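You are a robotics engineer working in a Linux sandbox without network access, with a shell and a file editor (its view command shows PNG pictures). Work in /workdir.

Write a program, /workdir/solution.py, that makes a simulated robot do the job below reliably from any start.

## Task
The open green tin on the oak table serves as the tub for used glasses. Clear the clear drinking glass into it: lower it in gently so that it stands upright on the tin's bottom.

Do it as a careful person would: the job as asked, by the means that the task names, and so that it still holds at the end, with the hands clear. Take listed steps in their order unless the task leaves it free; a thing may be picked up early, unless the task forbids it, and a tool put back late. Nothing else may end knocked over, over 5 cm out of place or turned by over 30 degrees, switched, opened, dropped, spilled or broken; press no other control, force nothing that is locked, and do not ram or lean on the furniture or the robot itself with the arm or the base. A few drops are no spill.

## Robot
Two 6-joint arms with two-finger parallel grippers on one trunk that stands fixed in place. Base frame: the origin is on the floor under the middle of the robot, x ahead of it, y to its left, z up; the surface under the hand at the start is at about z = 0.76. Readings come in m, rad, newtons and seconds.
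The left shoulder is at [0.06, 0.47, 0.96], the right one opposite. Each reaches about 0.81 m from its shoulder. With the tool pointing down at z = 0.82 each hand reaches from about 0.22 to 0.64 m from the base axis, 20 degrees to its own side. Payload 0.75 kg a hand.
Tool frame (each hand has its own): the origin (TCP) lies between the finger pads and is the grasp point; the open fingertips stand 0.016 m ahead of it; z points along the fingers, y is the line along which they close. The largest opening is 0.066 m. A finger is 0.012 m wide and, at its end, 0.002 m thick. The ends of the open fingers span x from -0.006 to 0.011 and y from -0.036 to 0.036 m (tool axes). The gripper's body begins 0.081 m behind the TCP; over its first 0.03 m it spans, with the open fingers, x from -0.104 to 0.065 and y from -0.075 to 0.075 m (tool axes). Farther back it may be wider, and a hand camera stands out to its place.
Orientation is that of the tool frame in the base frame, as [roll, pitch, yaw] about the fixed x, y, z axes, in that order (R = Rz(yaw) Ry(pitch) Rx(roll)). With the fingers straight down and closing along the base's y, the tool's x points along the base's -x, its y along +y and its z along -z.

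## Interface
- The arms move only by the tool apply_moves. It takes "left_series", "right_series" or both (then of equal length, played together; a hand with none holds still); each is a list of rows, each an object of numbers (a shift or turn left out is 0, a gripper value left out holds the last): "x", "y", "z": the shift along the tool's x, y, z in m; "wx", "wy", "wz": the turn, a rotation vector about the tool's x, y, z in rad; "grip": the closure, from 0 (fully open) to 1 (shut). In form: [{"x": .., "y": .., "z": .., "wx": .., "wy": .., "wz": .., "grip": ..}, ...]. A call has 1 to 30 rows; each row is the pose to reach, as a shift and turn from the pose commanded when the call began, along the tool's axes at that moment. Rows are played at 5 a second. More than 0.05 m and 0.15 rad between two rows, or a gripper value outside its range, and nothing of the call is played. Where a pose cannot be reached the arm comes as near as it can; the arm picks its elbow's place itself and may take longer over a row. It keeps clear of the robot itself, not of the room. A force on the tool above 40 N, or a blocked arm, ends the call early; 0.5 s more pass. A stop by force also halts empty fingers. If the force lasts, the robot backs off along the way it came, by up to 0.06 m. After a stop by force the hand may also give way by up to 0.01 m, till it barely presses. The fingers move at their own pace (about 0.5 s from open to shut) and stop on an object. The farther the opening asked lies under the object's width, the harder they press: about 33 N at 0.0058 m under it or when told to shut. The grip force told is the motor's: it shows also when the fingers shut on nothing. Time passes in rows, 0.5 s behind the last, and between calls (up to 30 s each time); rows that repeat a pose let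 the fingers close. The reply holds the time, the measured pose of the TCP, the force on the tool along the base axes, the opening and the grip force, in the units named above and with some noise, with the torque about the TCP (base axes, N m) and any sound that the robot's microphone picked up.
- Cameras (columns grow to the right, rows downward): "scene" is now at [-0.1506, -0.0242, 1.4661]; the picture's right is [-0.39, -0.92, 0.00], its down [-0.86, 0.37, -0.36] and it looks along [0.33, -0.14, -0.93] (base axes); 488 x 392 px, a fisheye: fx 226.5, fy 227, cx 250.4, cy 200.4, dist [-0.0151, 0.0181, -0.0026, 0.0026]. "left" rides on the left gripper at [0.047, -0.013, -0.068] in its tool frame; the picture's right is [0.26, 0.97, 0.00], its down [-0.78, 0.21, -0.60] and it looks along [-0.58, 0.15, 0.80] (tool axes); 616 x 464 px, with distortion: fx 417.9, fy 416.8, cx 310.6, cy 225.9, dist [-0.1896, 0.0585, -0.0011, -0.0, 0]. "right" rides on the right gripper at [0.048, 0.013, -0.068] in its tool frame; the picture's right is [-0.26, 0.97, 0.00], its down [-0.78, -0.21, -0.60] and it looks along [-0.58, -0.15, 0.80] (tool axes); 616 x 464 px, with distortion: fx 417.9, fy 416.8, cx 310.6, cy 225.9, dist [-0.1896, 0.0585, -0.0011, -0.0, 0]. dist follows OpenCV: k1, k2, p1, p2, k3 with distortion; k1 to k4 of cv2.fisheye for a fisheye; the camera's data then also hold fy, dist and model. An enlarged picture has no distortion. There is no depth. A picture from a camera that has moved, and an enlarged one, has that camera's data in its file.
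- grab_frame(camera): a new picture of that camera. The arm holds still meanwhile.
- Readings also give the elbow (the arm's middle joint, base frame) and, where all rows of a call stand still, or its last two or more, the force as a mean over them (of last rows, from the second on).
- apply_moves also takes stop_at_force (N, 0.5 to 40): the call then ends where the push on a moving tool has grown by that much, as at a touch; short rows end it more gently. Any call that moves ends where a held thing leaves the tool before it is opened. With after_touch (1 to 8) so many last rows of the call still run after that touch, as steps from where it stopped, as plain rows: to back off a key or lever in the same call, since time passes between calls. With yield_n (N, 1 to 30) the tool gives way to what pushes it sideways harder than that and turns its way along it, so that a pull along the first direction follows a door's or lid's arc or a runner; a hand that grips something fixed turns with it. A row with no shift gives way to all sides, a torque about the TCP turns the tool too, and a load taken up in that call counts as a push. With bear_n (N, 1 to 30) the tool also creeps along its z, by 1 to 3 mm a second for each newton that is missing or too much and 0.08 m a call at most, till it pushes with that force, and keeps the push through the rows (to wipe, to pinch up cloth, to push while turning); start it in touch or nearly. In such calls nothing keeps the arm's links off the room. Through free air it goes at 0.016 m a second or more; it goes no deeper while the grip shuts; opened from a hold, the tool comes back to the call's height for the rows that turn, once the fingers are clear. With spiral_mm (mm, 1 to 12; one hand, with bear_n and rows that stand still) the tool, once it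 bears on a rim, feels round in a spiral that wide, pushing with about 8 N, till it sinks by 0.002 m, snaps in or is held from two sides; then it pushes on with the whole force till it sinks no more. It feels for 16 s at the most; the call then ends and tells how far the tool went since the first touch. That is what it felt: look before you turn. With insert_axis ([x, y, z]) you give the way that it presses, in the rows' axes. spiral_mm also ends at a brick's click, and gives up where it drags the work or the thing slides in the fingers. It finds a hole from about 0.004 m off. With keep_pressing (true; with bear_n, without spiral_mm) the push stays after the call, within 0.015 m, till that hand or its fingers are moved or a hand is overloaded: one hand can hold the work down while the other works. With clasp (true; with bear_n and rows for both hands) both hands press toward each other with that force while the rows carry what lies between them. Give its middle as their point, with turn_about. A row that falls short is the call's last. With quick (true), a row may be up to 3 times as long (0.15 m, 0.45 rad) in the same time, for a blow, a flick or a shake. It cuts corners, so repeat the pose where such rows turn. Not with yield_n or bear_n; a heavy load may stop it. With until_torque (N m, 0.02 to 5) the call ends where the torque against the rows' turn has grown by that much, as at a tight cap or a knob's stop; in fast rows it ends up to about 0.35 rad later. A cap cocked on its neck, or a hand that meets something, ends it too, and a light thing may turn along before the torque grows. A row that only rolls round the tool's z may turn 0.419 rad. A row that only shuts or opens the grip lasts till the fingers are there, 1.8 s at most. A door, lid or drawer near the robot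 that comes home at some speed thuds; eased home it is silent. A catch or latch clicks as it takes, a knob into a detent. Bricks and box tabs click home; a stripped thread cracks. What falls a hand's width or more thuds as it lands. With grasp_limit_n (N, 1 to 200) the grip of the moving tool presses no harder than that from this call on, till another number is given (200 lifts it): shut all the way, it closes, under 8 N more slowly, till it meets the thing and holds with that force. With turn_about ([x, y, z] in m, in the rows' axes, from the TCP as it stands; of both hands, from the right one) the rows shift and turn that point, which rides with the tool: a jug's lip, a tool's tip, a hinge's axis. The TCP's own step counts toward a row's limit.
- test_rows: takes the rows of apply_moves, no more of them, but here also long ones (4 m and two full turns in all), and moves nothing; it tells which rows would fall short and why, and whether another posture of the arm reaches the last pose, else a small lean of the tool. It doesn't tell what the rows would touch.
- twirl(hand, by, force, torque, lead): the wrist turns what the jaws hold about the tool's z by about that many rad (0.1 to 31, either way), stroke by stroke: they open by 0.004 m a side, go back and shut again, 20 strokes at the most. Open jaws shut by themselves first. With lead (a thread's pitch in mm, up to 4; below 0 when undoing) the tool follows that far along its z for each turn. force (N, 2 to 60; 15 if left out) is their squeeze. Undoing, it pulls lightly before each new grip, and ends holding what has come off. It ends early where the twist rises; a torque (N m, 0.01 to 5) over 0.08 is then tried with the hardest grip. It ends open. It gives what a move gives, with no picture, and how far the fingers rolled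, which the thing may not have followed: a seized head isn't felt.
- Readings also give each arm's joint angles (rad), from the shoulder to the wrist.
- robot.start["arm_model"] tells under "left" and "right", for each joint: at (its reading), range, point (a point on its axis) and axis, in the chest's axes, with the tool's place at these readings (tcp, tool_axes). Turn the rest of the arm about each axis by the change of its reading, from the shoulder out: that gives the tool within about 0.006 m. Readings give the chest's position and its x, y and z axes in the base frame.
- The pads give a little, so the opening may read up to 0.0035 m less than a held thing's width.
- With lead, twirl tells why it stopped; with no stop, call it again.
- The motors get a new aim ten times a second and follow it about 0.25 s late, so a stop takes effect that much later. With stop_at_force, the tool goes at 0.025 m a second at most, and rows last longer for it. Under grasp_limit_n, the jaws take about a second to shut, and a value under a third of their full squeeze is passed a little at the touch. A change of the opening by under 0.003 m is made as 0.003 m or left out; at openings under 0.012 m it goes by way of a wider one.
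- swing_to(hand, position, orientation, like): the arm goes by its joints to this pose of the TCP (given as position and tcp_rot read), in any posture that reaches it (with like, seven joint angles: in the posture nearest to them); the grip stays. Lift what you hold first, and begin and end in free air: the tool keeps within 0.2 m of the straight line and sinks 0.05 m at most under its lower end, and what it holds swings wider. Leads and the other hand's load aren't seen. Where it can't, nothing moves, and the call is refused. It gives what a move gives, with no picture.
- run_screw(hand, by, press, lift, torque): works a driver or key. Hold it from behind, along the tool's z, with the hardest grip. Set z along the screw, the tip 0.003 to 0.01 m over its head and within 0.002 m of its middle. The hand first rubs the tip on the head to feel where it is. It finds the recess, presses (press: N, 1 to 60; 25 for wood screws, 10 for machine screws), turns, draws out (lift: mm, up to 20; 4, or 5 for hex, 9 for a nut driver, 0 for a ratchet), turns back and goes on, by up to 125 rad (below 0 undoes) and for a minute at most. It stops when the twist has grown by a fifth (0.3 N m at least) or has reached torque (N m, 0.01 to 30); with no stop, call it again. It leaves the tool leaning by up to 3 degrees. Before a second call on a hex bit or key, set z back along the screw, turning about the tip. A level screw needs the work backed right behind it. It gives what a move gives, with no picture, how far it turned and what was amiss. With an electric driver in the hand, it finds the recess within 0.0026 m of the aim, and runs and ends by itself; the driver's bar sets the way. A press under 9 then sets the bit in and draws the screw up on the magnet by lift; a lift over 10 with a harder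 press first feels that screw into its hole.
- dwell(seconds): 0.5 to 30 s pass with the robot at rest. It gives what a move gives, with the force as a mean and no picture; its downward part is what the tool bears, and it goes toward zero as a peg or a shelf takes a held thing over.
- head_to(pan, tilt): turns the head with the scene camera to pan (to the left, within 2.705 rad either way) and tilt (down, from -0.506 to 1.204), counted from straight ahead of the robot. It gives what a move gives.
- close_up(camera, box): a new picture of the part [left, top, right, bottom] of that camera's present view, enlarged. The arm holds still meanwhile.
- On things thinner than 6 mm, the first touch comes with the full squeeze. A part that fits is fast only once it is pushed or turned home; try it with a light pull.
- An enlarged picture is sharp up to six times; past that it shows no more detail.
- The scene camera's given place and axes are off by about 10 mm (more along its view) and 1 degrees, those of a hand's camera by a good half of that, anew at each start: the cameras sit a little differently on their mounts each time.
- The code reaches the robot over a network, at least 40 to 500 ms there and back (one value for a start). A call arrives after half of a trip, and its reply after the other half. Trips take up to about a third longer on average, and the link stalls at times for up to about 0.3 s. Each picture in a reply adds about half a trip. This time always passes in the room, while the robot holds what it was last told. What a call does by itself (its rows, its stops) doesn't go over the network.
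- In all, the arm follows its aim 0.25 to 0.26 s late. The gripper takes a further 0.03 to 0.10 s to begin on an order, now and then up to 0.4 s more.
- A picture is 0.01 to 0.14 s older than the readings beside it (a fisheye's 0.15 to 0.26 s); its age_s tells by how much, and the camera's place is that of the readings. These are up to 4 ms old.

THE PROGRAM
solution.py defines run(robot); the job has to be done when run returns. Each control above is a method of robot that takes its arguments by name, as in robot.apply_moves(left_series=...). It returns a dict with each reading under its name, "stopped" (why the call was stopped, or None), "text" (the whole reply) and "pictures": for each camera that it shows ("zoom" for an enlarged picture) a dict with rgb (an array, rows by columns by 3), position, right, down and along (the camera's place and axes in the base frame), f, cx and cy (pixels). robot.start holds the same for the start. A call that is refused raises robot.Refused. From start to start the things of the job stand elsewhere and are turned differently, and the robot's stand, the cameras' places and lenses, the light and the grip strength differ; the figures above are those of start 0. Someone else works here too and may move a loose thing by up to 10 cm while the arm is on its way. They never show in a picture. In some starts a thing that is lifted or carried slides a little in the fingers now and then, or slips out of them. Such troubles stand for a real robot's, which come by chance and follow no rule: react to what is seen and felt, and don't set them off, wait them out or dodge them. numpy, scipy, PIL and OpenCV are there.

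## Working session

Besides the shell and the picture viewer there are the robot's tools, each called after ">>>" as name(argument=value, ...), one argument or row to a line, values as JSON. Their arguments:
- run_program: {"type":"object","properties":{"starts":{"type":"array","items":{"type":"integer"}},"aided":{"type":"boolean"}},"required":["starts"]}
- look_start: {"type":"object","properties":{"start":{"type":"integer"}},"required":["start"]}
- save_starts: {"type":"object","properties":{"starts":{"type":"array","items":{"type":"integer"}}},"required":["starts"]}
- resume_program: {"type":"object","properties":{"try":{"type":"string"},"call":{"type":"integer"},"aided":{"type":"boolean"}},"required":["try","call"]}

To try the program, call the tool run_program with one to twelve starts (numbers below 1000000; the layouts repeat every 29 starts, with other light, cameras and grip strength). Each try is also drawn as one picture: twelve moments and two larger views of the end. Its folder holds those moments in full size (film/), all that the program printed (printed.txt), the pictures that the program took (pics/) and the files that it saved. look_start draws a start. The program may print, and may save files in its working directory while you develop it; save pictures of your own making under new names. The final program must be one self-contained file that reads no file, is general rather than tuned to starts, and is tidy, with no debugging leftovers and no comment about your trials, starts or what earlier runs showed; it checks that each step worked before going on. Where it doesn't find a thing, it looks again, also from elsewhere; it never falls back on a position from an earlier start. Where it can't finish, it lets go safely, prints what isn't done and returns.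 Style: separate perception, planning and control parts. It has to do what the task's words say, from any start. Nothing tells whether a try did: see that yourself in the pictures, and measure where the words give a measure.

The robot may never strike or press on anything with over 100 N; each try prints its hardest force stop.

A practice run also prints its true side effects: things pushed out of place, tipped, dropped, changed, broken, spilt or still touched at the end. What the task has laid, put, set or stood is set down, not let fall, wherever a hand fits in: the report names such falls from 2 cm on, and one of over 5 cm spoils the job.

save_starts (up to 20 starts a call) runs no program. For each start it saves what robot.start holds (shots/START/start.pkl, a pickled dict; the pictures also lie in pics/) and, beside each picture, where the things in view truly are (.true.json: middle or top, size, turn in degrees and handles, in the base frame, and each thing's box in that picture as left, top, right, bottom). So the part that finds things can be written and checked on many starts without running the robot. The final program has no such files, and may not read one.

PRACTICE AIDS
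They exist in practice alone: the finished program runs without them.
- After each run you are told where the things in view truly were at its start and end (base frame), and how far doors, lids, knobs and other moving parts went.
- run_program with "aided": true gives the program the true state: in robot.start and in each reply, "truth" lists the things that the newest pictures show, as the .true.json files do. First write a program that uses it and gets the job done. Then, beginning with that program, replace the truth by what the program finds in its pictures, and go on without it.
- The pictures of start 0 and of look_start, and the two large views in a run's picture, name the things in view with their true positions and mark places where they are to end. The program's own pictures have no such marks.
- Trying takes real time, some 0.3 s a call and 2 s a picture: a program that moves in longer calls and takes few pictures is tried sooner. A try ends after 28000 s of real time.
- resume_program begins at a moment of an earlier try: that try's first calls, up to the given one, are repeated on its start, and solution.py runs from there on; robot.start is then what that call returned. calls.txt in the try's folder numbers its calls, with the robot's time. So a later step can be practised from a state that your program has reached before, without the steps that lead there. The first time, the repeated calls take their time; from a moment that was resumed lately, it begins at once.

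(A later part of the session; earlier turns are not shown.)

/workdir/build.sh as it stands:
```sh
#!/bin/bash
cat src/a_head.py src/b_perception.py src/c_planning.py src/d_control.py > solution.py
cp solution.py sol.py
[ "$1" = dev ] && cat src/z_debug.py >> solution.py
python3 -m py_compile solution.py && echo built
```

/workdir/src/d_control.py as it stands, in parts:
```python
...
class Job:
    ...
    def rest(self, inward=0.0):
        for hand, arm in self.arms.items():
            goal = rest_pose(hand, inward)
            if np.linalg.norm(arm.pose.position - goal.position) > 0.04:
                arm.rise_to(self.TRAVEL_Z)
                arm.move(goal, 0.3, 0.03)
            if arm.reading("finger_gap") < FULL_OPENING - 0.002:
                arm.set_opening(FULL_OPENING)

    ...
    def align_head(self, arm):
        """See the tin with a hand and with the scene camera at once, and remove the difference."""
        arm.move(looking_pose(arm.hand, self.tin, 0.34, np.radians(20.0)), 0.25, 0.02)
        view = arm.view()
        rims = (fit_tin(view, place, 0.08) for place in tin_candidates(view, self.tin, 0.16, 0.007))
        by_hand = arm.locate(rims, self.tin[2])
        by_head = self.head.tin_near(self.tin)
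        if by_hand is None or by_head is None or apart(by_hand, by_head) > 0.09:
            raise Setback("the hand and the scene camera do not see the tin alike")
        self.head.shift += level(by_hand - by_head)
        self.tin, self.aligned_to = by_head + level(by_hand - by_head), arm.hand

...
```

```bash
cd /workdir; ./build.sh dev; cat sheet.py
```

```text
built
import sys,cv2,numpy as np,glob
d=sys.argv[1]; pats=sys.argv[2:]
fs=[]
for p in pats: fs+=sorted(glob.glob(f'{d}/pics/{p}*.png'))
ims=[]
for f in fs:
    i=cv2.imread(f); s=min(400/i.shape[1],320/i.shape[0]); i=cv2.resize(i,None,fx=s,fy=s,interpolation=cv2.INTER_AREA)
    i=cv2.copyMakeBorder(i,0,320-i.shape[0],0,400-i.shape[1],0); cv2.putText(i,f.split('/')[-1][:-4],(3,16),0,.55,(0,255,255),2); ims.append(i)
while len(ims)%4: ims.append(np.zeros((320,400,3),np.uint8))
cv2.imwrite('view/a.png',np.vstack([np.hstack(ims[k:k+4]) for k in range(0,len(ims),4)]))
```

>>> run_program(
  starts=[0,4],
  aided=true,
)

```text
start 0: the program ran to its end; ended at 9 s after 18 calls; force stops 0; side effects: none; picture: runs/007_start0/film.png
truly, at the start (base frame, m): tumbler middle [0.324, -0.087, 0.806], turned 30.0 degrees; games tin middle [0.419, 0.112, 0.802], turned -92.0 degrees; remote power key middle [0.506, 0.272, 0.784], slid to -0.0 (shut 0.0, open 0.002); remote louder key middle [0.54, 0.27, 0.784], slid to -0.0 (shut 0.0, open 0.002); remote channel key middle [0.54, 0.29, 0.784], slid to -0.0 (shut 0.0, open 0.002); remote quieter key middle [0.564, 0.27, 0.784], slid to -0.0 (shut 0.0, open 0.002); remote mute key middle [0.564, 0.29, 0.784], slid to -0.0 (shut 0.0, open 0.002); television remote middle [0.575, 0.28, 0.772], turned 180.0 degrees; left table drawer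 middle [0.46, 0.3, 0.65], slid to 0.0 (shut 0.0, open 0.33); sponge middle [0.65, 0.4, 0.776]; lid middle [0.42, 0.55, 0.777], turned 90.0 degrees
truly, at the end (base frame, m): tumbler middle [0.324, -0.087, 0.806], turned 30.0 degrees; games tin middle [0.419, 0.112, 0.802], turned -92.0 degrees; remote power key middle [0.506, 0.272, 0.784], slid to -0.0 (shut 0.0, open 0.002); remote louder key middle [0.54, 0.27, 0.784], slid to -0.0 (shut 0.0, open 0.002); remote channel key middle [0.54, 0.29, 0.784], slid to -0.0 (shut 0.0, open 0.002); remote quieter key middle [0.564, 0.27, 0.784], slid to -0.0 (shut 0.0, open 0.002); remote mute key middle [0.564, 0.29, 0.784], slid to -0.0 (shut 0.0, open 0.002); television remote middle [0.575, 0.28, 0.772], turned 180.0 degrees; left table drawer middle [0.46, 0.3, 0.65], slid to 0.0 (shut 0.0, open 0.33); sponge middle [0.65, 0.4, 0.776]; lid middle [0.42, 0.55, 0.777], turned 90.0 degrees
truly, parts that move: remote power key slides from 0 (shut) to 2 (open) mm: -0 at the start, -0 to -0 on the way, -0 at the end; remote louder key slides from 0 (shut) to 2 (open) mm: -0 at the start, -0 to -0 on the way, -0 at the end; remote channel key slides from 0 (shut) to 2 (open) mm: -0 at the start, -0 to -0 on the way, -0 at the end; remote quieter key slides from 0 (shut) to 2 (open) mm: -0 at the start, -0 to -0 on the way, -0 at the end; remote mute key slides from 0 (shut) to 2 (open) mm: -0 at the start, -0 to -0 on the way, -0 at the end; left table drawer slides from 0 (shut) to 330 (open) mm: 0 at the start, 0 to 0 on the way, 0 at the end

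start 4: the program ran to its end; ended at 4 s after 18 calls; force stops 0; side effects: none; picture: runs/007_start4/film.png
truly, at the start (base frame, m): tumbler middle [0.503, -0.138, 0.806], turned 89.0 degrees; games tin middle [0.44, 0.14, 0.802], turned 88.0 degrees; remote louder key middle [0.624, 0.37, 0.784], slid to -0.0 (shut 0.0, open 0.002)
truly, at the end (base frame, m): tumbler middle [0.503, -0.138, 0.806], turned 89.0 degrees; games tin middle [0.44, 0.14, 0.802], turned 88.0 degrees; remote louder key middle [0.624, 0.37, 0.784], slid to -0.0 (shut 0.0, open 0.002)
truly, parts that move: remote louder key slides from 0 (shut) to 2 (open) mm: -0 at the start, -0 to -0 on the way, -0 at the end
```

```bash
cd /workdir; cut -c1-400 runs/007_start0/out.txt | head -20; cut -c1-300 runs/007_start0/calls.txt | head
```

```text
Setback: apply_moves was refused: row 4 steps farther than a row can; nothing moved.
  truth {'name': 'tumbler', 'centre': [0.324, -0.087, 0.806], 'size': [0.08, 0.078, 0.092], 'yaw': 30.0, 'tilt': 0, 'foot_top_z': [0.76, 0.852]}
Setback: apply_moves was refused: row 4 steps farther than a row can; nothing moved.
  truth {'name': 'tumbler', 'centre': [0.324, -0.087, 0.806], 'size': [0.08, 0.078, 0.092], 'yaw': 30.0, 'tilt': 0, 'foot_top_z': [0.76, 0.852]}
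Setback: apply_moves was refused: row 4 steps farther than a row can; nothing moved.
  truth {'name': 'tumbler', 'centre': [0.324, -0.087, 0.806], 'size': [0.08, 0.078, 0.092], 'yaw': 30.0, 'tilt': 0, 'foot_top_z': [0.76, 0.852]}
Setback: apply_moves was refused: row 4 steps farther than a row can; nothing moved.
  truth {'name': 'tumbler', 'centre': [0.324, -0.087, 0.806], 'size': [0.08, 0.078, 0.092], 'yaw': 30.0, 'tilt': 0, 'foot_top_z': [0.76, 0.852]}
Setback: apply_moves was refused: row 4 steps farther than a row can; nothing moved.
  truth {'name': 'tumbler', 'centre': [0.324, -0.087, 0.806], 'size': [0.08, 0.078, 0.092], 'yaw': 30.0, 'tilt': 0, 'foot_top_z': [0.76, 0.852]}
Setback: apply_moves was refused: row 4 steps farther than a row can; nothing moved.
  truth {'name': 'tumbler', 'centre': [0.324, -0.087, 0.806], 'size': [0.08, 0.078, 0.092], 'yaw': 30.0, 'tilt': 0, 'foot_top_z': [0.76, 0.852]}
Setback: apply_moves was refused: row 4 steps farther than a row can; nothing moved.
  truth {'name': 'tumbler', 'centre': [0.324, -0.087, 0.806], 'size': [0.08, 0.078, 0.092], 'yaw': 30.0, 'tilt': 0, 'foot_top_z': [0.76, 0.852]}
Setback: apply_moves was refused: row 4 steps farther than a row can; nothing moved.
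  truth {'name': 'tumbler', 'centre': [0.324, -0.087, 0.806], 'size': [0.08, 0.078, 0.092], 'yaw': 30.0, 'tilt': 0, 'foot_top_z': [0.76, 0.852]}
Setback: apply_moves was refused: row 4 steps farther than a row can; nothing moved.
  truth {'name': 'tumbler', 'centre': [0.324, -0.087, 0.806], 'size': [0.08, 0.078, 0.092], 'yaw': 30.0, 'tilt': 0, 'foot_top_z': [0.76, 0.852]}
Not done: the glass does not stand in the tin (apply_moves was refused: row 4 steps farther than a row can; nothing moved).
fmax 0 END [0.324, -0.087, 0.806] 0 [0.419, 0.112, 0.802]
1 0.7 s grab_frame
2 1.7 s grab_frame
3 2.7 s grab_frame
4 3.8 s grab_frame
5 4.8 s grab_frame
6 5.8 s grab_frame
7 6.9 s grab_frame
8 7.9 s grab_frame
9 8.9 s grab_frame
```

```bash
cd /workdir; sed -i 's/arm.move(goal, 0.3, 0.03)/arm.move(goal, 0.24, 0.03)/; s/, 0.25, 0.02)/, 0.24, 0.02)/' src/d_control.py; ./build.sh dev
```

```text
built
```

>>> run_program(
  starts=[0,4],
  aided=true,
)

```text
start 0: the program ran to its end; ended at 93 s after 63 calls; force stops 0; side effects: none; picture: runs/008_start0/film.png
truly, at the start (base frame, m): tumbler middle [0.324, -0.087, 0.806], turned 30.0 degrees; games tin middle [0.419, 0.112, 0.802], turned -92.0 degrees; remote power key middle [0.506, 0.272, 0.784], slid to -0.0 (shut 0.0, open 0.002); remote louder key middle [0.54, 0.27, 0.784], slid to -0.0 (shut 0.0, open 0.002); remote channel key middle [0.54, 0.29, 0.784], slid to -0.0 (shut 0.0, open 0.002); remote quieter key middle [0.564, 0.27, 0.784], slid to -0.0 (shut 0.0, open 0.002); remote mute key middle [0.564, 0.29, 0.784], slid to -0.0 (shut 0.0, open 0.002); television remote middle [0.575, 0.28, 0.772], turned 180.0 degrees; left table drawer middle [0.46, 0.3, 0.65], slid to 0.0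 (shut 0.0, open 0.33); sponge middle [0.65, 0.4, 0.776]; lid middle [0.42, 0.55, 0.777], turned 90.0 degrees
truly, at the end (base frame, m): tumbler middle [0.409, 0.095, 0.81], turned 67.0 degrees; games tin middle [0.417, 0.112, 0.802], turned -91.0 degrees; lid middle [0.42, 0.55, 0.777], turned 90.0 degrees; teaspoon middle [0.546, -0.44, 0.767], turned 170.0 degrees; mug middle [0.556, -0.56, 0.807], turned -120.0 degrees; remote power key middle [0.506, 0.272, 0.784], slid to -0.0 (shut 0.0, open 0.002); remote channel key middle [0.54, 0.29, 0.784], slid to -0.0 (shut 0.0, open 0.002)
truly, parts that move: remote power key slides from 0 (shut) to 2 (open) mm: -0 at the start, -0 to -0 on the way, -0 at the end; remote louder key slides from 0 (shut) to 2 (open) mm: -0 at the start, -0 to -0 on the way, -0 at the end; remote channel key slides from 0 (shut) to 2 (open) mm: -0 at the start, -0 to -0 on the way, -0 at the end; remote quieter key slides from 0 (shut) to 2 (open) mm: -0 at the start, -0 to -0 on the way, -0 at the end; remote mute key slides from 0 (shut) to 2 (open) mm: -0 at the start, -0 to -0 on the way, -0 at the end; left table drawer slides from 0 (shut) to 330 (open) mm: 0 at the start, 0 to 0 on the way, 0 at the end; right table drawer slides from 0 (shut) to 330 (open) mm: 0 at the start, 0 to 0 on the way, 0 at the end

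start 4: the program ran to its end; ended at 138 s after 109 calls; force stops 0; side effects: none; picture: runs/008_start4/film.png
truly, at the start (base frame, m): tumbler middle [0.503, -0.138, 0.806], turned 89.0 degrees; games tin middle [0.44, 0.14, 0.802], turned 88.0 degrees; remote louder key middle [0.624, 0.37, 0.784], slid to -0.0 (shut 0.0, open 0.002)
truly, at the end (base frame, m): tumbler middle [0.427, 0.144, 0.81], turned 161.0 degrees; games tin middle [0.44, 0.14, 0.802], turned 88.0 degrees; lid middle [0.37, 0.65, 0.777], turned 90.0 degrees
truly, parts that move: remote louder key slides from 0 (shut) to 2 (open) mm: -0 at the start, -0 to -0 on the way, -0 at the end; remote power key slides from 0 (shut) to 2 (open) mm: -0 at the start, -0 to -0 on the way, -0 at the end; remote channel key slides from 0 (shut) to 2 (open) mm: -0 at the start, -0 to -0 on the way, -0 at the end; right table drawer slides from 0 (shut) to 330 (open) mm: 0 at the start, 0 to 0 on the way, 0 at the end; remote quieter key slides from 0 (shut) to 2 (open) mm: -0 at the start, -0 to -0 on the way, -0 at the end; remote mute key slides from 0 (shut) to 2 (open) mm: -0 at the start, -0 to -0 on the way, -0 at the end
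```

```bash
cd /workdir; for d in runs/008_*; do echo == $d; cut -c1-250 $d/out.txt | head -60; done
```

```text
== runs/008_start0
survey t 10.4 glass [314 -85 852] err [-10   2   0] tin [409 116 845] err [-10   4   0] tilt 0
plan left 0.0 -1 None left
  locate [414  98 837] err [ -5 -14  -8] skew [-6.   1.1  2.2] off [-5  1  2] 0.99
align shift [  5 -18   5] tin err [ -5 -14   0]
survey t 21.0 glass [ 320 -103  852] err [ -4 -16   0] tin [414  98 845] err [ -5 -14   0] tilt 0
plan left 12.5 -1 None left
  locate [322 -85 847] err [-2  2 -5] skew [-6.1  0.5  1.5] off [-5  1  2] 0.99
  locate [327 -87 847] err [ 3  0 -5] skew [-4.6  3.5  1.7] off [-5  1  2] 0.99
 preclose t39.5 gap 0.066 Fz 1.3 tcp [290 -92 825] str 0.565 | glass [324 -87 806] tilt 0 foot 0.76 intool [12 32 20]
 closed t41.8 gap 0.0032 Fz 2.4 tcp [290 -92 824] str 0.565 | glass [322 -95 810] tilt 8 foot 0.757 intool [ 3 31 17]
 lifted t48.3 gap 0.0032 Fz -9.6 tcp [290 -92 938] str 0.585 | glass [320 -95 924] tilt 7 foot 0.872 intool [ 3 29 16]
  tin_near err [-10 -16  10]
  tin_near err [ -4 -14  -1]
 over t55.1 gap 0.0032 Fz 1.5 tcp [392  70 944] str 0.508 | glass [409  94 925] tilt 5 foot 0.875 intool [11 27 19]
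 touch left 0.0018 t77.1 gap 0.0032 Fz 10.1 tcp [393  69 831] str 0.481 | glass [410  94 813] tilt 5 foot 0.762 intool [11 28 18]
 released t83.9 gap 0.042 Fz -2.4 tcp [377  88 902] str 0.474 | glass [409  95 810] tilt 0 foot 0.764 intool [ 5 19 95]
survey t 91.5 glass [408  81 852] err [ -1 -14  -4] tin [412  97 845] err [ -5 -15   0] tilt 0
Done: the glass stands upright in the tin.
fmax 28 END [0.409, 0.095, 0.81] 0 [0.417, 0.112, 0.802]
== runs/008_start4
survey t 9.2 glass [ 513 -138  852] err [10  0  0] tin [446 142 845] err [6 2 0] tilt 0
plan right 0.0 1 [343 -70 760] left
  locate [440 149 837] err [ 0  9 -8] skew [ 3.  -1.8 -1.1] off [ 1  3 -3] 0.98
align shift [-8  6  3] tin err [ 0  9 -3]
survey t 16.8 glass [ 505 -132  852] err [2 6 0] tin [439 148 843] err [-1  8 -2] tilt 0
plan right 0.0 1 [344 -64 760] left
  locate [ 494 -140  850] err [-9 -2 -2] skew [-0.3 -3.5  0.1] off [ 1 -3  0] 1.0
  locate [ 500 -139  850] err [-3 -1 -2] skew [-0.2 -2.3  0.2] off [ 1 -3  0] 1.0
 preclose t27.8 gap 0.0659 Fz 2.5 tcp [ 480 -108  825] str 0.561 | glass [ 503 -138  806] tilt 0 foot 0.76 intool [  0 -36  22]
 closed t29.5 gap 0.0027 Fz 1.4 tcp [ 481 -107  824] str 0.561 | glass [ 503 -137  808] tilt 3 foot 0.759 intool [  0 -35  19]
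 lifted t32.5 gap 0.0027 Fz -7.0 tcp [ 482 -107  864] str 0.566 | glass [ 504 -137  848] tilt 3 foot 0.798 intool [  0 -36  19]
 over t36.2 gap 0.0027 Fz -6.4 tcp [319 -41 864] str 0.513 | glass [350 -64 850] tilt 5 foot 0.799 intool [  1 -37  18]
 touch left 0.0039 t44.2 gap 0.0027 Fz 4.0 tcp [318 -39 828] str 0.508 | glass [349 -61 812] tilt 3 foot 0.763 intool [  0 -37  20]
 released t50.7 gap 0.0416 Fz -2.9 tcp [306 -54 904] str 0.505 | glass [351 -63 806] tilt 0 foot 0.76 intool [-19 -34 101]
survey t 57.4 glass [349 -57 852] err [-2  6  0] tin [439 148 843] err [-1  8 -2] tilt 0
plan left 0.0 -1 None left
  locate [349 -54 851] err [-2  9 -1] skew [ 3.  -2.7 -0.5] off [ 1  3 -3] 0.99
  locate None err None skew [ 3.  -2.7 -0.5] off [ 1  3 -3] 0.99
Setback: the glass is no longer where it was seen.
  truth {'name': 'tumbler', 'centre': [0.411, -0.139, 0.806], 'size': [0.08, 0.078, 0.092], 'yaw': 112.0, 'tilt': 0, 'foot_top_z': [0.76, 0.852]}
survey t 76.3 glass [ 411 -134  852] err [0 5 0] tin [440 148 843] err [ 0  8 -2] tilt 0
plan left 35.0 -1 None left
  locate [ 415 -129  852] err [ 4 10  0] skew [ 3.7 -1.7 -1.9] off [ 1  3 -3] 0.99
  locate [ 415 -133  855] err [4 6 3] skew [ 2.9 -3.2 -2.3] off [ 1  3 -3] 0.99
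 preclose t91.5 gap 0.0659 Fz -4.0 tcp [ 379 -144  837] str 0.585 | glass [ 411 -139  806] tilt 0 foot 0.76 intool [19 30 27]
 closed t93.6 gap 0.0078 Fz -0.8 tcp [ 381 -144  839] str 0.585 | glass [ 411 -137  807] tilt 2 foot 0.76 intool [22 29 26]
 lifted t99.1 gap 0.0078 Fz -8.2 tcp [ 372 -132  959] str 0.588 | glass [ 406 -126  928] tilt 3 foot 0.879 intool [21 31 27]
  tin_near err [-2  8 -2]
  tin_near err [ 0  8 -4]
 over t106.3 gap 0.0076 Fz -4.7 tcp [422 123 959] str 0.439 | glass [430 151 932] tilt 4 foot 0.883 intool [18 27 23]
 touch left -0.0090 t125.4 gap 0.0076 Fz 6.0 tcp [424 121 840] str 0.411 | glass [430 147 812] tilt 4 foot 0.763 intool [20 24 22]
 released t130.6 gap 0.0422 Fz -6.6 tcp [394 131 897] str 0.397 | glass [427 144 810] tilt 0 foot 0.764 intool [29 15 88]
survey t 136.9 glass [428 153 852] err [ 1  9 -4] tin [440 148 842] err [ 0  8 -3] tilt 0
Done: the glass stands upright in the tin.
fmax 29 END [0.427, 0.144, 0.81] 0 [0.44, 0.14, 0.802]
```

View /workdir/runs/008_start0/film.png

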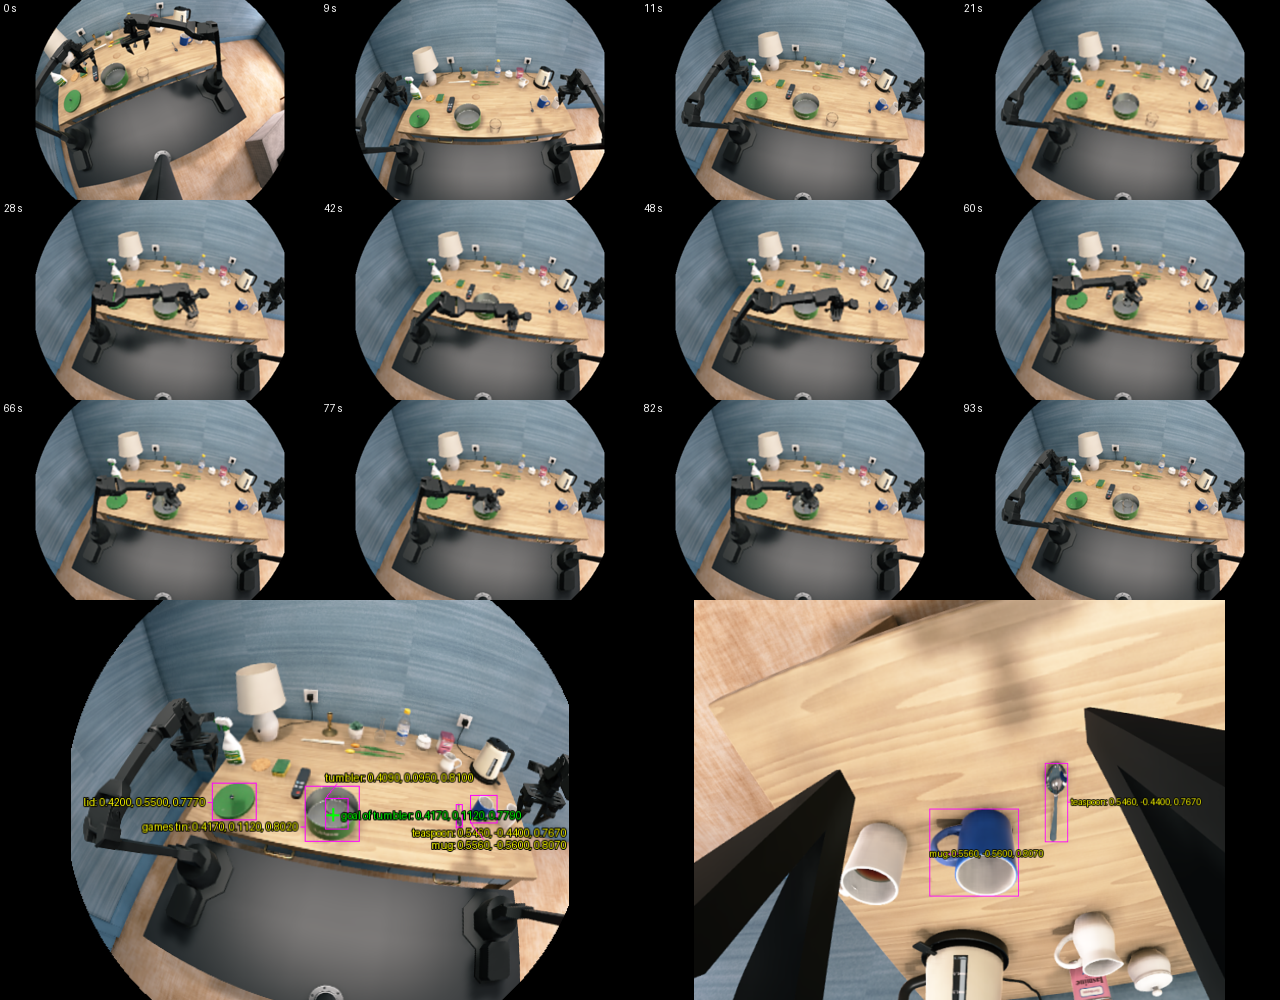

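>>> run_program(
  starts=[2,14,15,26],
  aided=true,
)

```text
start 2: the program ran to its end; ended at 15 s after 40 calls; force stops 0; side effects: none; picture: runs/009_start2/film.png
truly, at the start (base frame, m): tumbler middle [0.705, -0.156, 0.806], turned 67.0 degrees; games tin middle [0.683, 0.189, 0.802], turned 144.0 degrees
truly, at the end (base frame, m): tumbler middle [0.705, -0.156, 0.806], turned 67.0 degrees; games tin middle [0.683, 0.189, 0.802], turned 144.0 degrees

start 14: the program ran to its end; ended at 320 s after 226 calls; force stops 6, the hardest at 40 N; side effects: none; picture: runs/009_start14/film.png
truly, at the start (base frame, m): tumbler middle [0.656, -0.142, 0.806], turned 3.0 degrees; games tin middle [0.681, 0.235, 0.802], turned -137.0 degrees
truly, at the end (base frame, m): tumbler middle [0.685, -0.013, 0.806], turned 3.0 degrees; games tin middle [0.681, 0.235, 0.802], turned -137.0 degrees
truly, parts that move: remote power key slides from 0 (shut) to 2 (open) mm: -0 at the start, -0 to -0 on the way, -0 at the end; right table drawer slides from 0 (shut) to 330 (open) mm: 0 at the start, 0 to 0 on the way, 0 at the end; remote louder key slides from 0 (shut) to 2 (open) mm: -0 at the start, -0 to -0 on the way, -0 at the end; remote channel key slides from 0 (shut) to 2 (open) mm: -0 at the start, -0 to -0 on the way, -0 at the end; remote quieter key slides from 0 (shut) to 2 (open) mm: -0 at the start, -0 to -0 on the way, -0 at the end; left table drawer slides from 0 (shut) to 330 (open) mm: 0 at the start, 0 to 0 on the way, 0 at the end; remote mute key slides from 0 (shut) to 2 (open) mm: -0 at the start, -0 to -0 on the way, -0 at the end

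start 15: the program ran to its end; ended at 218 s after 172 calls; force stops 3, the hardest at 40 N; side effects: none; picture: runs/009_start15/film.png
truly, at the start (base frame, m): tumbler middle [0.675, -0.151, 0.806], turned 40.0 degrees; games tin middle [0.681, 0.223, 0.802], turned 129.0 degrees
truly, at the end (base frame, m): tumbler middle [0.662, 0.007, 0.806], turned 79.0 degrees; games tin middle [0.681, 0.223, 0.802], turned 129.0 degrees
truly, parts that move: remote power key slides from 0 (shut) to 2 (open) mm: -0 at the start, -0 to -0 on the way, -0 at the end; remote louder key slides from 0 (shut) to 2 (open) mm: -0 at the start, -0 to -0 on the way, -0 at the end; right table drawer slides from 0 (shut) to 330 (open) mm: 0 at the start, 0 to 0 on the way, 0 at the end

start 26: the program ran to its end; ended at 74 s after 64 calls; force stops 0; side effects: none; picture: runs/009_start26/film.png
truly, at the start (base frame, m): tumbler middle [0.391, -0.656, 0.806], turned -100.0 degrees; games tin middle [0.612, -0.405, 0.802], turned 49.0 degrees
truly, at the end (base frame, m): tumbler middle [0.611, -0.408, 0.81], turned -35.0 degrees; games tin middle [0.612, -0.405, 0.802], turned 49.0 degrees
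truly, parts that move: remote power key slides from 0 (shut) to 2 (open) mm: -0 at the start, -0 to -0 on the way, -0 at the end; remote louder key slides from 0 (shut) to 2 (open) mm: -0 at the start, -0 to -0 on the way, -0 at the end; remote channel key slides from 0 (shut) to 2 (open) mm: -0 at the start, -0 to -0 on the way, -0 at the end; remote quieter key slides from 0 (shut) to 2 (open) mm: -0 at the start, -0 to -0 on the way, -0 at the end; right table drawer slides from 0 (shut) to 330 (open) mm: 0 at the start, 0 to 0 on the way, 0 at the end; remote mute key slides from 0 (shut) to 2 (open) mm: -0 at the start, -0 to -0 on the way, -0 at the end; left table drawer slides from 0 (shut) to 330 (open) mm: 0 at the start, 0 to 0 on the way, 0 at the end
```

```bash
cd /workdir; for d in runs/009_*; do echo == $d; cut -c1-220 $d/out.txt | head -60; done
```

```text
== runs/009_start14
survey t 8.4 glass [ 676 -153  852] err [ 20 -11   0] tin [699 230 845] err [18 -5  0] tilt 0
plan right 55.0 1 [648  -2 760] left
  locate [679 242 837] err [-2  7 -8] skew [ 3.6 -0.7 -1.3] off [-1  2 -7] 0.95
align shift [-20  12   7] tin err [-2  7  0]
survey t 17.9 glass [ 656 -141  852] err [0 1 0] tin [682 242 843] err [ 1  7 -2] tilt 0
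plan right 52.5 1 [621  19 760] left
  locate [ 653 -142  847] err [-3  0 -5] skew [ 1.9  2.  -1.1] off [ 1 -8 16] 0.95
  locate [ 662 -148  852] err [ 6 -6  0] skew [ 2.1 -0.4 -2.5] off [ 1 -8 16] 0.95
  locate [ 663 -150  852] err [ 7 -8  0] skew [ 2.2 -0.4 -2.8] off [ 1 -8 16] 0.95
 preclose t34.2 gap 0.0661 Fz 4.9 tcp [ 667 -112  850] str 0.567 | glass [ 656 -142  806] tilt 0 foot 0.76 intool [ 46 -24  16]
 closed t36.8 gap 0.0067 Fz 5.0 tcp [ 669 -113  851] str 0.567 | glass [ 666 -144  807] tilt 2 foot 0.759 intool [ 41 -26  23]
 lifted t40.5 gap 0.0064 Fz -11.4 tcp [ 666 -115  888] str 0.568 | glass [ 665 -145  844] tilt 2 foot 0.797 intool [ 40 -26  25]
 over t46.1 gap 0.0064 Fz -1.5 tcp [597  46 890] str 0.590 | glass [628  26 853] tilt 5 foot 0.802 intool [ 32 -34  25]
 touch left -0.0044 t55.9 gap 0.0064 Fz 3.8 tcp [598  47 846] str 0.588 | glass [630  26 809] tilt 6 foot 0.758 intool [ 32 -35  25]
 released t61.8 gap 0.0415 Fz -8.3 tcp [579  16 888] str 0.556 | glass [631  30 806] tilt 0 foot 0.76 intool [ 44 -28  84]
survey t 70.4 glass [629  33 852] err [-2  3  0] tin [680 242 844] err [-1  7 -1] tilt 0
plan left 42.5 -1 None left
  locate [631  40 851] err [ 0 10 -1] skew [ 3.4 -0.9 -1.7] off [-2  2 -6] 1.0
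  locate [636  39 855] err [5 9 3] skew [ 3.  -1.6 -2.8] off [-2  2 -6] 1.0
 preclose t85.8 gap 0.0661 Fz 2.5 tcp [612  13 850] str 0.585 | glass [631  30 806] tilt 0 foot 0.76 intool [34 21 31]
 closed t87.9 gap 0.0061 Fz 2.4 tcp [612  12 850] str 0.586 | glass [638  25 808] tilt 4 foot 0.759 intool [28 26 35]
  STOPPED apply_moves stopped in row 3 (left hand): the force on the tool passed its limit at 40 N (the readings are from after the stop); the commanded pose is now the mea
Setback: the left arm does not get to its goal.
  truth {'name': 'tumbler', 'centre': [0.636, 0.024, 0.813], 'size': [0.08, 0.078, 0.092], 'yaw': 52.0, 'tilt': 6, 'foot_top_z': [0.762, 0.863]}
 over t94.4 gap 0.0049 Fz -4.9 tcp [608  14 859] str 0.587 | glass [636  24 813] tilt 6 foot 0.762 intool [26 25 40]
 touch left 0.0091 t98.5 gap 0.0049 Fz -3.0 tcp [612  13 858] str 0.586 | glass [641  20 815] tilt 8 foot 0.763 intool [24 25 40]
 released t103.1 gap 0.042 Fz -3.7 tcp [595  39 904] str 0.562 | glass [647  14 806] tilt 0 foot 0.76 intool [ 33  23 106]
survey t 111.2 glass [646  18 852] err [-1  4  0] tin [680 242 844] err [-1  7 -1] tilt 0
plan left 50.0 -1 None left
  locate [648  26 851] err [ 1 12 -1] skew [ 3.4 -0.5 -2. ] off [-2  2 -6] 1.0
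  locate [654  25 855] err [ 7 11  3] skew [ 2.7 -1.3 -3.3] off [-2  2 -6] 1.0
 preclose t126.7 gap 0.0661 Fz 3.8 tcp [631  -2 853] str 0.590 | glass [647  14 806] tilt 0 foot 0.76 intool [40 18 29]
 closed t129.1 gap 0.0064 Fz 4.3 tcp [630  -4 854] str 0.592 | glass [654   9 807] tilt 2 foot 0.759 intool [35 23 34]
  STOPPED apply_moves stopped in row 3 (left hand): the force on the tool passed its limit at 40 N (the readings are from after the stop); the commanded pose is now the mea
  STOPPED apply_moves stopped in row 3 (left hand): the force on the tool passed its limit at 40 N (the readings are from after the stop); the commanded pose is now the mea
Setback: the left arm was stopped: stopped in row 3 (left hand): the force on the tool passed its limit at 40 N (the readings are from after the stop); the commanded pose is now the measured one.
  truth {'name': 'tumbler', 'centre': [0.647, 0.015, 0.807], 'size': [0.08, 0.078, 0.092], 'yaw': 42.0, 'tilt': 1, 'foot_top_z': [0.761, 0.854]}
 over t135.8 gap 0.0061 Fz -1.5 tcp [624   2 855] str 0.588 | glass [647  15 807] tilt 1 foot 0.761 intool [35 23 35]
 touch left 0.0015 t141.3 gap 0.0061 Fz 4.1 tcp [631  -3 854] str 0.591 | glass [656   8 808] tilt 3 foot 0.759 intool [34 23 35]
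 released t147.5 gap 0.0423 Fz -5.1 tcp [611  27 900] str 0.560 | glass [656   6 806] tilt 0 foot 0.76 intool [46 16 94]
survey t 155.6 glass [655  10 852] err [-1  4  0] tin [679 242 845] err [-2  7  0] tilt 0
plan left 55.0 -1 None left
  locate [659  19 851] err [ 3 13 -1] skew [ 3.4 -0.3 -2.3] off [-2  2 -6] 1.0
  locate [664  18 855] err [ 8 12  3] skew [ 2.4 -1.2 -3.6] off [-2  2 -6] 1.0
 preclose t170.7 gap 0.0661 Fz 4.8 tcp [642 -11 856] str 0.593 | glass [656   6 806] tilt 0 foot 0.76 intool [45 17 26]
 closed t172.8 gap 0.0052 Fz 4.6 tcp [642 -11 856] str 0.593 | glass [667   2 809] tilt 5 foot 0.759 intool [37 23 32]
  STOPPED apply_moves stopped in row 3 (left hand): the force on the tool passed its limit at 40 N (the readings are from after the stop); the commanded pose is now the mea
  STOPPED apply_moves stopped in row 3 (left hand): the force on the tool passed its limit at 40 N (the readings are from after the stop); the commanded pose is now the mea
Setback: the left arm was stopped: stopped in row 3 (left hand): the force on the tool passed its limit at 40 N (the readings are from after the stop); the commanded pose is now the measured one.
  truth {'name': 'tumbler', 'centre': [0.658, 0.007, 0.808], 'size': [0.08, 0.078, 0.092], 'yaw': 24.0, 'tilt': 2, 'foot_top_z': [0.76, 0.855]}
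 over t179.8 gap 0.0049 Fz 0.1 tcp [635  -5 857] str 0.589 | glass [658   7 808] tilt 2 foot 0.76 intool [38 22 35]
 touch left 0.0021 t185.1 gap 0.0049 Fz 3.5 tcp [643 -11 857] str 0.593 | glass [668  -1 809] tilt 5 foot 0.758 intool [37 21 34]
 released t191.2 gap 0.0418 Fz -5.9 tcp [621  18 900] str 0.560 | glass [670  -2 806] tilt 0 foot 0.76 intool [53 17 93]
survey t 199.5 glass [670   1 852] err [0 3 0] tin [682 242 843] err [ 1  7 -2] tilt 0
plan left 57.5 -1 None left
  locate [673  10 852] err [ 3 12  0] skew [ 3.5 -0.1 -2.6] off [-2  2 -6] 1.0
  locate [678   9 855] err [ 8 11  3] skew [ 2.4 -0.9 -3.9] off [-2  2 -6] 1.0
  NOTE left hand out of reach, approached as far as the arm can: row 3 (row 3: joint 2 at its end (1 is at the shoulder); short by 0.006 m and 0.0 rad)
  NOTE left hand out of reach, approached as far as the arm can: row 1 (row 1: joint 2 at its end (1 is at the shoulder); short by 0.003 m and 0.0 rad)
  NOTE left hand out of reach, approached as far as the arm can: row 2 (row 2: joint 2 at its end (1 is at the shoulder); short by 0.006 m and 0.0 rad)
== runs/009_start15
survey t 7.7 glass [ 689 -157  852] err [14 -6  0] tin [694 226 845] err [13  3  0] tilt 0
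plan right 50.0 1 [635  -5 760] left
  locate [682 236 843] err [ 1 13 -2] skew [ 3.  -0.9 -1.1] off [ 1 -5  5] 0.84
align shift [-3 11 25] tin err [ 1 13  7]
survey t 18.2 glass [ 686 -146  852] err [11  5  0] tin [691 238 845] err [10 15  0] tilt 0
plan right 52.5 1 [633   6 760] left
  locate [ 667 -144  853] err [-8  7  1] skew [ 1.8 -2.6 -1. ] off [-7 -1 -2] 0.99
  locate [ 671 -144  854] err [-4  7  2] skew [ 1.4 -1.  -1.8] off [-7 -1 -2] 0.99
 preclose t29.3 gap 0.066 Fz 4.1 tcp [ 672 -107  853] str 0.566 | glass [ 675 -151  806] tilt 0 foot 0.76 intool [ 44 -40  25]
 closed t31.0 gap 0.0071 Fz 4.0 tcp [ 673 -108  852] str 0.567 | glass [ 678 -151  808] tilt 3 foot 0.759 intool [ 41 -39  25]
 lifted t34.1 gap 0.0067 Fz -11.1 tcp [ 671 -109  891] str 0.568 | glass [ 679 -150  844] tilt 2 foot 0.797 intool [ 41 -37  30]
 over t38.7 gap 0.0055 Fz 1.3 tcp [608  34 896] str 0.590 | glass [642  11 847] tilt 5 foot 0.797 intool [ 41 -36  33]
 touch left 0.0049 t45.2 gap 0.0044 Fz 0.8 tcp [608  36 858] str 0.588 | glass [646  15 810] tilt 8 foot 0.757 intool [ 38 -38  35]
 released t50.9 gap 0.0421 Fz -8.1 tcp [590   2 902] str 0.557 | glass [649  20 806] tilt 0 foot 0.76 intool [ 49 -29  98]
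survey t 58.6 glass [660  29 852] err [11  9  0] tin [683 237 851] err [ 2 14  6] tilt 0
plan left 52.5 -1 None left
  locate [651  30 854] err [ 2 10  2] skew [ 3.5 -1.1 -2.1] off [ 1 -5  6] 0.85
  locate [652  28 857] err [3 8 5] skew [ 3.1 -0.8 -4.1] off [ 1 -5  6] 0.85
 preclose t70.0 gap 0.066 Fz 5.0 tcp [630  -2 856] str 0.583 | glass [649  20 806] tilt 0 foot 0.76 intool [45 24 28]
 closed t72.1 gap 0.0069 Fz 4.5 tcp [629  -3 856] str 0.584 | glass [659  16 808] tilt 4 foot 0.759 intool [38 31 34]
  STOPPED apply_moves stopped in row 3 (left hand): the force on the tool passed its limit at 40 N (the readings are from after the stop); the commanded pose is now the mea
Setback: the left arm does not get to its goal.
  truth {'name': 'tumbler', 'centre': [0.656, 0.02, 0.81], 'size': [0.08, 0.078, 0.092], 'yaw': 92.0, 'tilt': 2, 'foot_top_z': [0.763, 0.858]}
 over t77.6 gap 0.0064 Fz -16.4 tcp [627   2 859] str 0.584 | glass [656  20 810] tilt 2 foot 0.763 intool [38 30 36]
  STOPPED apply_moves stopped in row 1 (left hand): the force on the tool passed its limit at 40 N (the readings are from after the stop); the commanded pose is now the mea
 touch left 0.0011 t82.9 gap 0.0064 Fz 4.7 tcp [630   0 857] str 0.582 | glass [659  17 808] tilt 4 foot 0.759 intool [38 29 35]
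 released t88.3 gap 0.0423 Fz -4.3 tcp [608  28 903] str 0.551 | glass [661  15 806] tilt 0 foot 0.76 intool [54 24 94]
survey t 96.2 glass [671  25 852] err [10 10  0] tin [691 238 845] err [10 15  0] tilt 0
plan left 57.5 -1 None left
  locate [664  27 855] err [ 3 12  3] skew [ 3.8 -0.6 -2.6] off [ 1 -5  6] 0.85
  locate None err None skew [ 3.8 -0.6 -2.6] off [ 1 -5  6] 0.85
Setback: the glass is no longer where it was seen.
  truth {'name': 'tumbler', 'centre': [0.661, 0.015, 0.806], 'size': [0.08, 0.078, 0.092], 'yaw': 90.0, 'tilt': 0, 'foot_top_z': [0.76, 0.852]}
survey t 113.2 glass [671  25 852] err [10 10  0] tin [691 238 845] err [10 15  0] tilt 0
plan left 57.5 -1 None left
  locate [665  28 856] err [ 4 13  4] skew [ 3.7 -0.4 -2.5] off [ 1 -5  6] 0.85
  locate [659  27 860] err [-2 12  8] skew [ 3.6 -4.4 -5.9] off [ 1 -5  6] 0.85
 preclose t126.7 gap 0.066 Fz 7.9 tcp [635   2 862] str 0.579 | glass [661  15 806] tilt 0 foot 0.76 intool [48 24 34]
 closed t128.6 gap 0.0057 Fz 4.6 tcp [635   1 862] str 0.579 | glass [665  12 807] tilt 1 foot 0.76 intool [45 26 36]
  STOPPED apply_moves stopped in row 3 (left hand): the force on the tool passed its limit at 40 N (the readings are from after the stop); the commanded pose is now the mea
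Setback: the left arm does not get to its goal.
  truth {'name': 'tumbler', 'centre': [0.662, 0.01, 0.81], 'size': [0.08, 0.078, 0.092], 'yaw': 78.0, 'tilt': 2, 'foot_top_z': [0.763, 0.857]}
 over t134.3 gap 0.0048 Fz -17.5 tcp [631   2 868] str 0.581 | glass [662  10 810] tilt 2 foot 0.763 intool [44 26 42]
 touch left 0.0118 t138.5 gap 0.0048 Fz -13.1 tcp [634   1 873] str 0.579 | glass [667   7 816] tilt 3 foot 0.767 intool [43 26 43]
 released t142.3 gap 0.0419 Fz -6.9 tcp [617  28 930] str 0.553 | glass [662   7 806] tilt 0 foot 0.76 intool [ 86  15 101]
survey t 149.4 glass [673  16 852] err [11  9  0] tin [682 236 852] err [ 1 13  7] tilt 0
plan left 57.5 -1 None left
  locate [666  18 855] err [ 4 11  3] skew [ 3.7 -0.6 -2.9] off [ 1 -5  6] 0.85
  locate None err None skew [ 3.7 -0.6 -2.9] off [ 1 -5  6] 0.85
Setback: the glass is no longer where it was seen.
  truth {'name': 'tumbler', 'centre': [0.662, 0.007, 0.806], 'size': [0.08, 0.078, 0.092], 'yaw': 79.0, 'tilt': 0, 'foot_top_z': [0.76, 0.852]}
survey t 166.7 glass [673  17 852] err [11 10  0] tin [693 238 843] err [12 15 -2] tilt 0
plan left 57.5 -1 None left
  locate [666  19 855] err [ 4 12  3] skew [ 3.8 -0.6 -2.5] off [ 1 -5  6] 0.85
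  locate None err None skew [ 3.8 -0.6 -2.5] off [ 1 -5  6] 0.85
Setback: the glass is no longer where it was seen.
  truth {'name': 'tumbler', 'centre': [0.662, 0.007, 0.806], 'size': [0.08, 0.078, 0.092], 'yaw': 79.0, 'tilt': 0, 'foot_top_z': [0.76, 0.852]}
survey t 184.1 glass [673  17 852] err [11 10  0] tin [684 237 851] err [ 3 14  6] tilt 0
plan left 57.5 -1 None left
  locate [666  19 855] err [ 4 12  3] skew [ 3.8 -0.6 -2.6] off [ 1 -5  6] 0.85
== runs/009_start2
survey t 7.4 glass [ 715 -125  852] err [10 31  0] tin [688 222 845] err [ 5 33  0] tilt 0
Setback: the glass or the tin is out of the arms' reach.
  truth {'name': 'tumbler', 'centre': [0.705, -0.156, 0.806], 'size': [0.08, 0.078, 0.092], 'yaw': 67.0, 'tilt': 0, 'foot_top_z': [0.76, 0.852]}
survey t 7.4 glass [ 716 -125  852] err [11 31  0] tin [688 222 845] err [ 5 33  0] tilt 0
Setback: the glass or the tin is out of the arms' reach.
  truth {'name': 'tumbler', 'centre': [0.705, -0.156, 0.806], 'size': [0.08, 0.078, 0.092], 'yaw': 67.0, 'tilt': 0, 'foot_top_z': [0.76, 0.852]}
survey t 7.4 glass [ 716 -125  852] err [11 31  0] tin [686 222 846] err [ 3 33  1] tilt 0
Setback: the glass or the tin is out of the arms' reach.
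  truth {'name': 'tumbler', 'centre': [0.705, -0.156, 0.806], 'size': [0.08, 0.078, 0.092], 'yaw': 67.0, 'tilt': 0, 'foot_top_z': [0.76, 0.852]}
survey t 7.4 glass [ 716 -125  852] err [11 31  0] tin [688 222 845] err [ 5 33  0] tilt 0
Setback: the glass or the tin is out of the arms' reach.
  truth {'name': 'tumbler', 'centre': [0.705, -0.156, 0.806], 'size': [0.08, 0.078, 0.092], 'yaw': 67.0, 'tilt': 0, 'foot_top_z': [0.76, 0.852]}
survey t 7.4 glass [ 716 -125  852] err [11 31  0] tin [686 222 846] err [ 3 33  1] tilt 0
Setback: the glass or the tin is out of the arms' reach.
  truth {'name': 'tumbler', 'centre': [0.705, -0.156, 0.806], 'size': [0.08, 0.078, 0.092], 'yaw': 67.0, 'tilt': 0, 'foot_top_z': [0.76, 0.852]}
survey t 7.4 glass [ 716 -125  852] err [11 31  0] tin [687 222 846] err [ 4 33  1] tilt 0
Setback: the glass or the tin is out of the arms' reach.
  truth {'name': 'tumbler', 'centre': [0.705, -0.156, 0.806], 'size': [0.08, 0.078, 0.092], 'yaw': 67.0, 'tilt': 0, 'foot_top_z': [0.76, 0.852]}
survey t 7.4 glass [ 716 -125  852] err [11 31  0] tin [687 222 846] err [ 4 33  1] tilt 0
Setback: the glass or the tin is out of the arms' reach.
  truth {'name': 'tumbler', 'centre': [0.705, -0.156, 0.806], 'size': [0.08, 0.078, 0.092], 'yaw': 67.0, 'tilt': 0, 'foot_top_z': [0.76, 0.852]}
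survey t 7.4 glass [ 716 -125  852] err [11 31  0] tin [688 222 845] err [ 5 33  0] tilt 0
Setback: the glass or the tin is out of the arms' reach.
  truth {'name': 'tumbler', 'centre': [0.705, -0.156, 0.806], 'size': [0.08, 0.078, 0.092], 'yaw': 67.0, 'tilt': 0, 'foot_top_z': [0.76, 0.852]}
survey t 7.4 glass [ 716 -125  852] err [11 31  0] tin [686 222 846] err [ 3 33  1] tilt 0
Not done: the glass does not stand in the tin (the glass or the tin is out of the arms' reach).
fmax 15 END [0.705, -0.156, 0.806] 0 [0.683, 0.189, 0.802]
== runs/009_start26
survey t 6.8 glass [ 418 -666  852] err [ 27 -10   0] tin [ 636 -409  845] err [24 -4  0] tilt 0
plan right 0.0 1 None right
  locate [ 608 -402  838] err [-4  3 -7] skew [-0.1 -2.2  0. ] off [-1 -6  8] 0.96
align shift [-28   7  20] tin err [-4  3  0]
survey t 13.7 glass [ 389 -659  852] err [-2 -3  0] tin [ 606 -401  847] err [-6  4  2] tilt 0
plan right 0.0 1 None right
  locate [ 384 -649  850] err [-7  7 -2] skew [-0.3 -4.4 -0. ] off [-2 -6  8] 1.0
  locate [ 391 -653  851] err [ 0  3 -1] skew [ 0.3 -2.   0.1] off [-2 -6  8] 1.0
  locate [ 391 -653  850] err [ 0  3 -2] skew [ 0.8 -2.6  0.2] off [-2 -6  8] 1.0
 preclose t29.8 gap 0.0659 Fz 3.1 tcp [ 412 -622  824] str 0.390 | glass [ 391 -656  806] tilt 0 foot 0.76 intool [  2 -38  22]
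 closed t31.6 gap 0.0037 Fz 3.3 tcp [ 414 -623  825] str 0.392 | glass [ 392 -653  808] tilt 3 foot 0.759 intool [  5 -35  20]
 lifted t36.6 gap 0.0037 Fz -12.3 tcp [ 412 -622  936] str 0.423 | glass [ 390 -653  919] tilt 3 foot 0.871 intool [  5 -36  21]
  tin_near err [-5  3  1]
  tin_near err [ 2  0 -6]
 over t43.0 gap 0.0037 Fz 3.5 tcp [ 593 -373  943] str 0.562 | glass [ 612 -405  925] tilt 4 foot 0.876 intool [  4 -35  21]
 touch left 0.0001 t59.9 gap 0.0037 Fz 2.1 tcp [ 591 -374  829] str 0.536 | glass [ 610 -406  812] tilt 3 foot 0.763 intool [  4 -35  20]
 released t66.2 gap 0.0414 Fz 0.0 tcp [ 578 -384  907] str 0.535 | glass [ 611 -408  810] tilt 0 foot 0.764 intool [-10 -30 100]
survey t 73.3 glass [ 613 -407  852] err [ 2  1 -4] tin [ 608 -402  845] err [-4  3  0] tilt 0
Done: the glass stands upright in the tin.
fmax 26 END [0.611, -0.408, 0.81] 0 [0.612, -0.405, 0.802]
```

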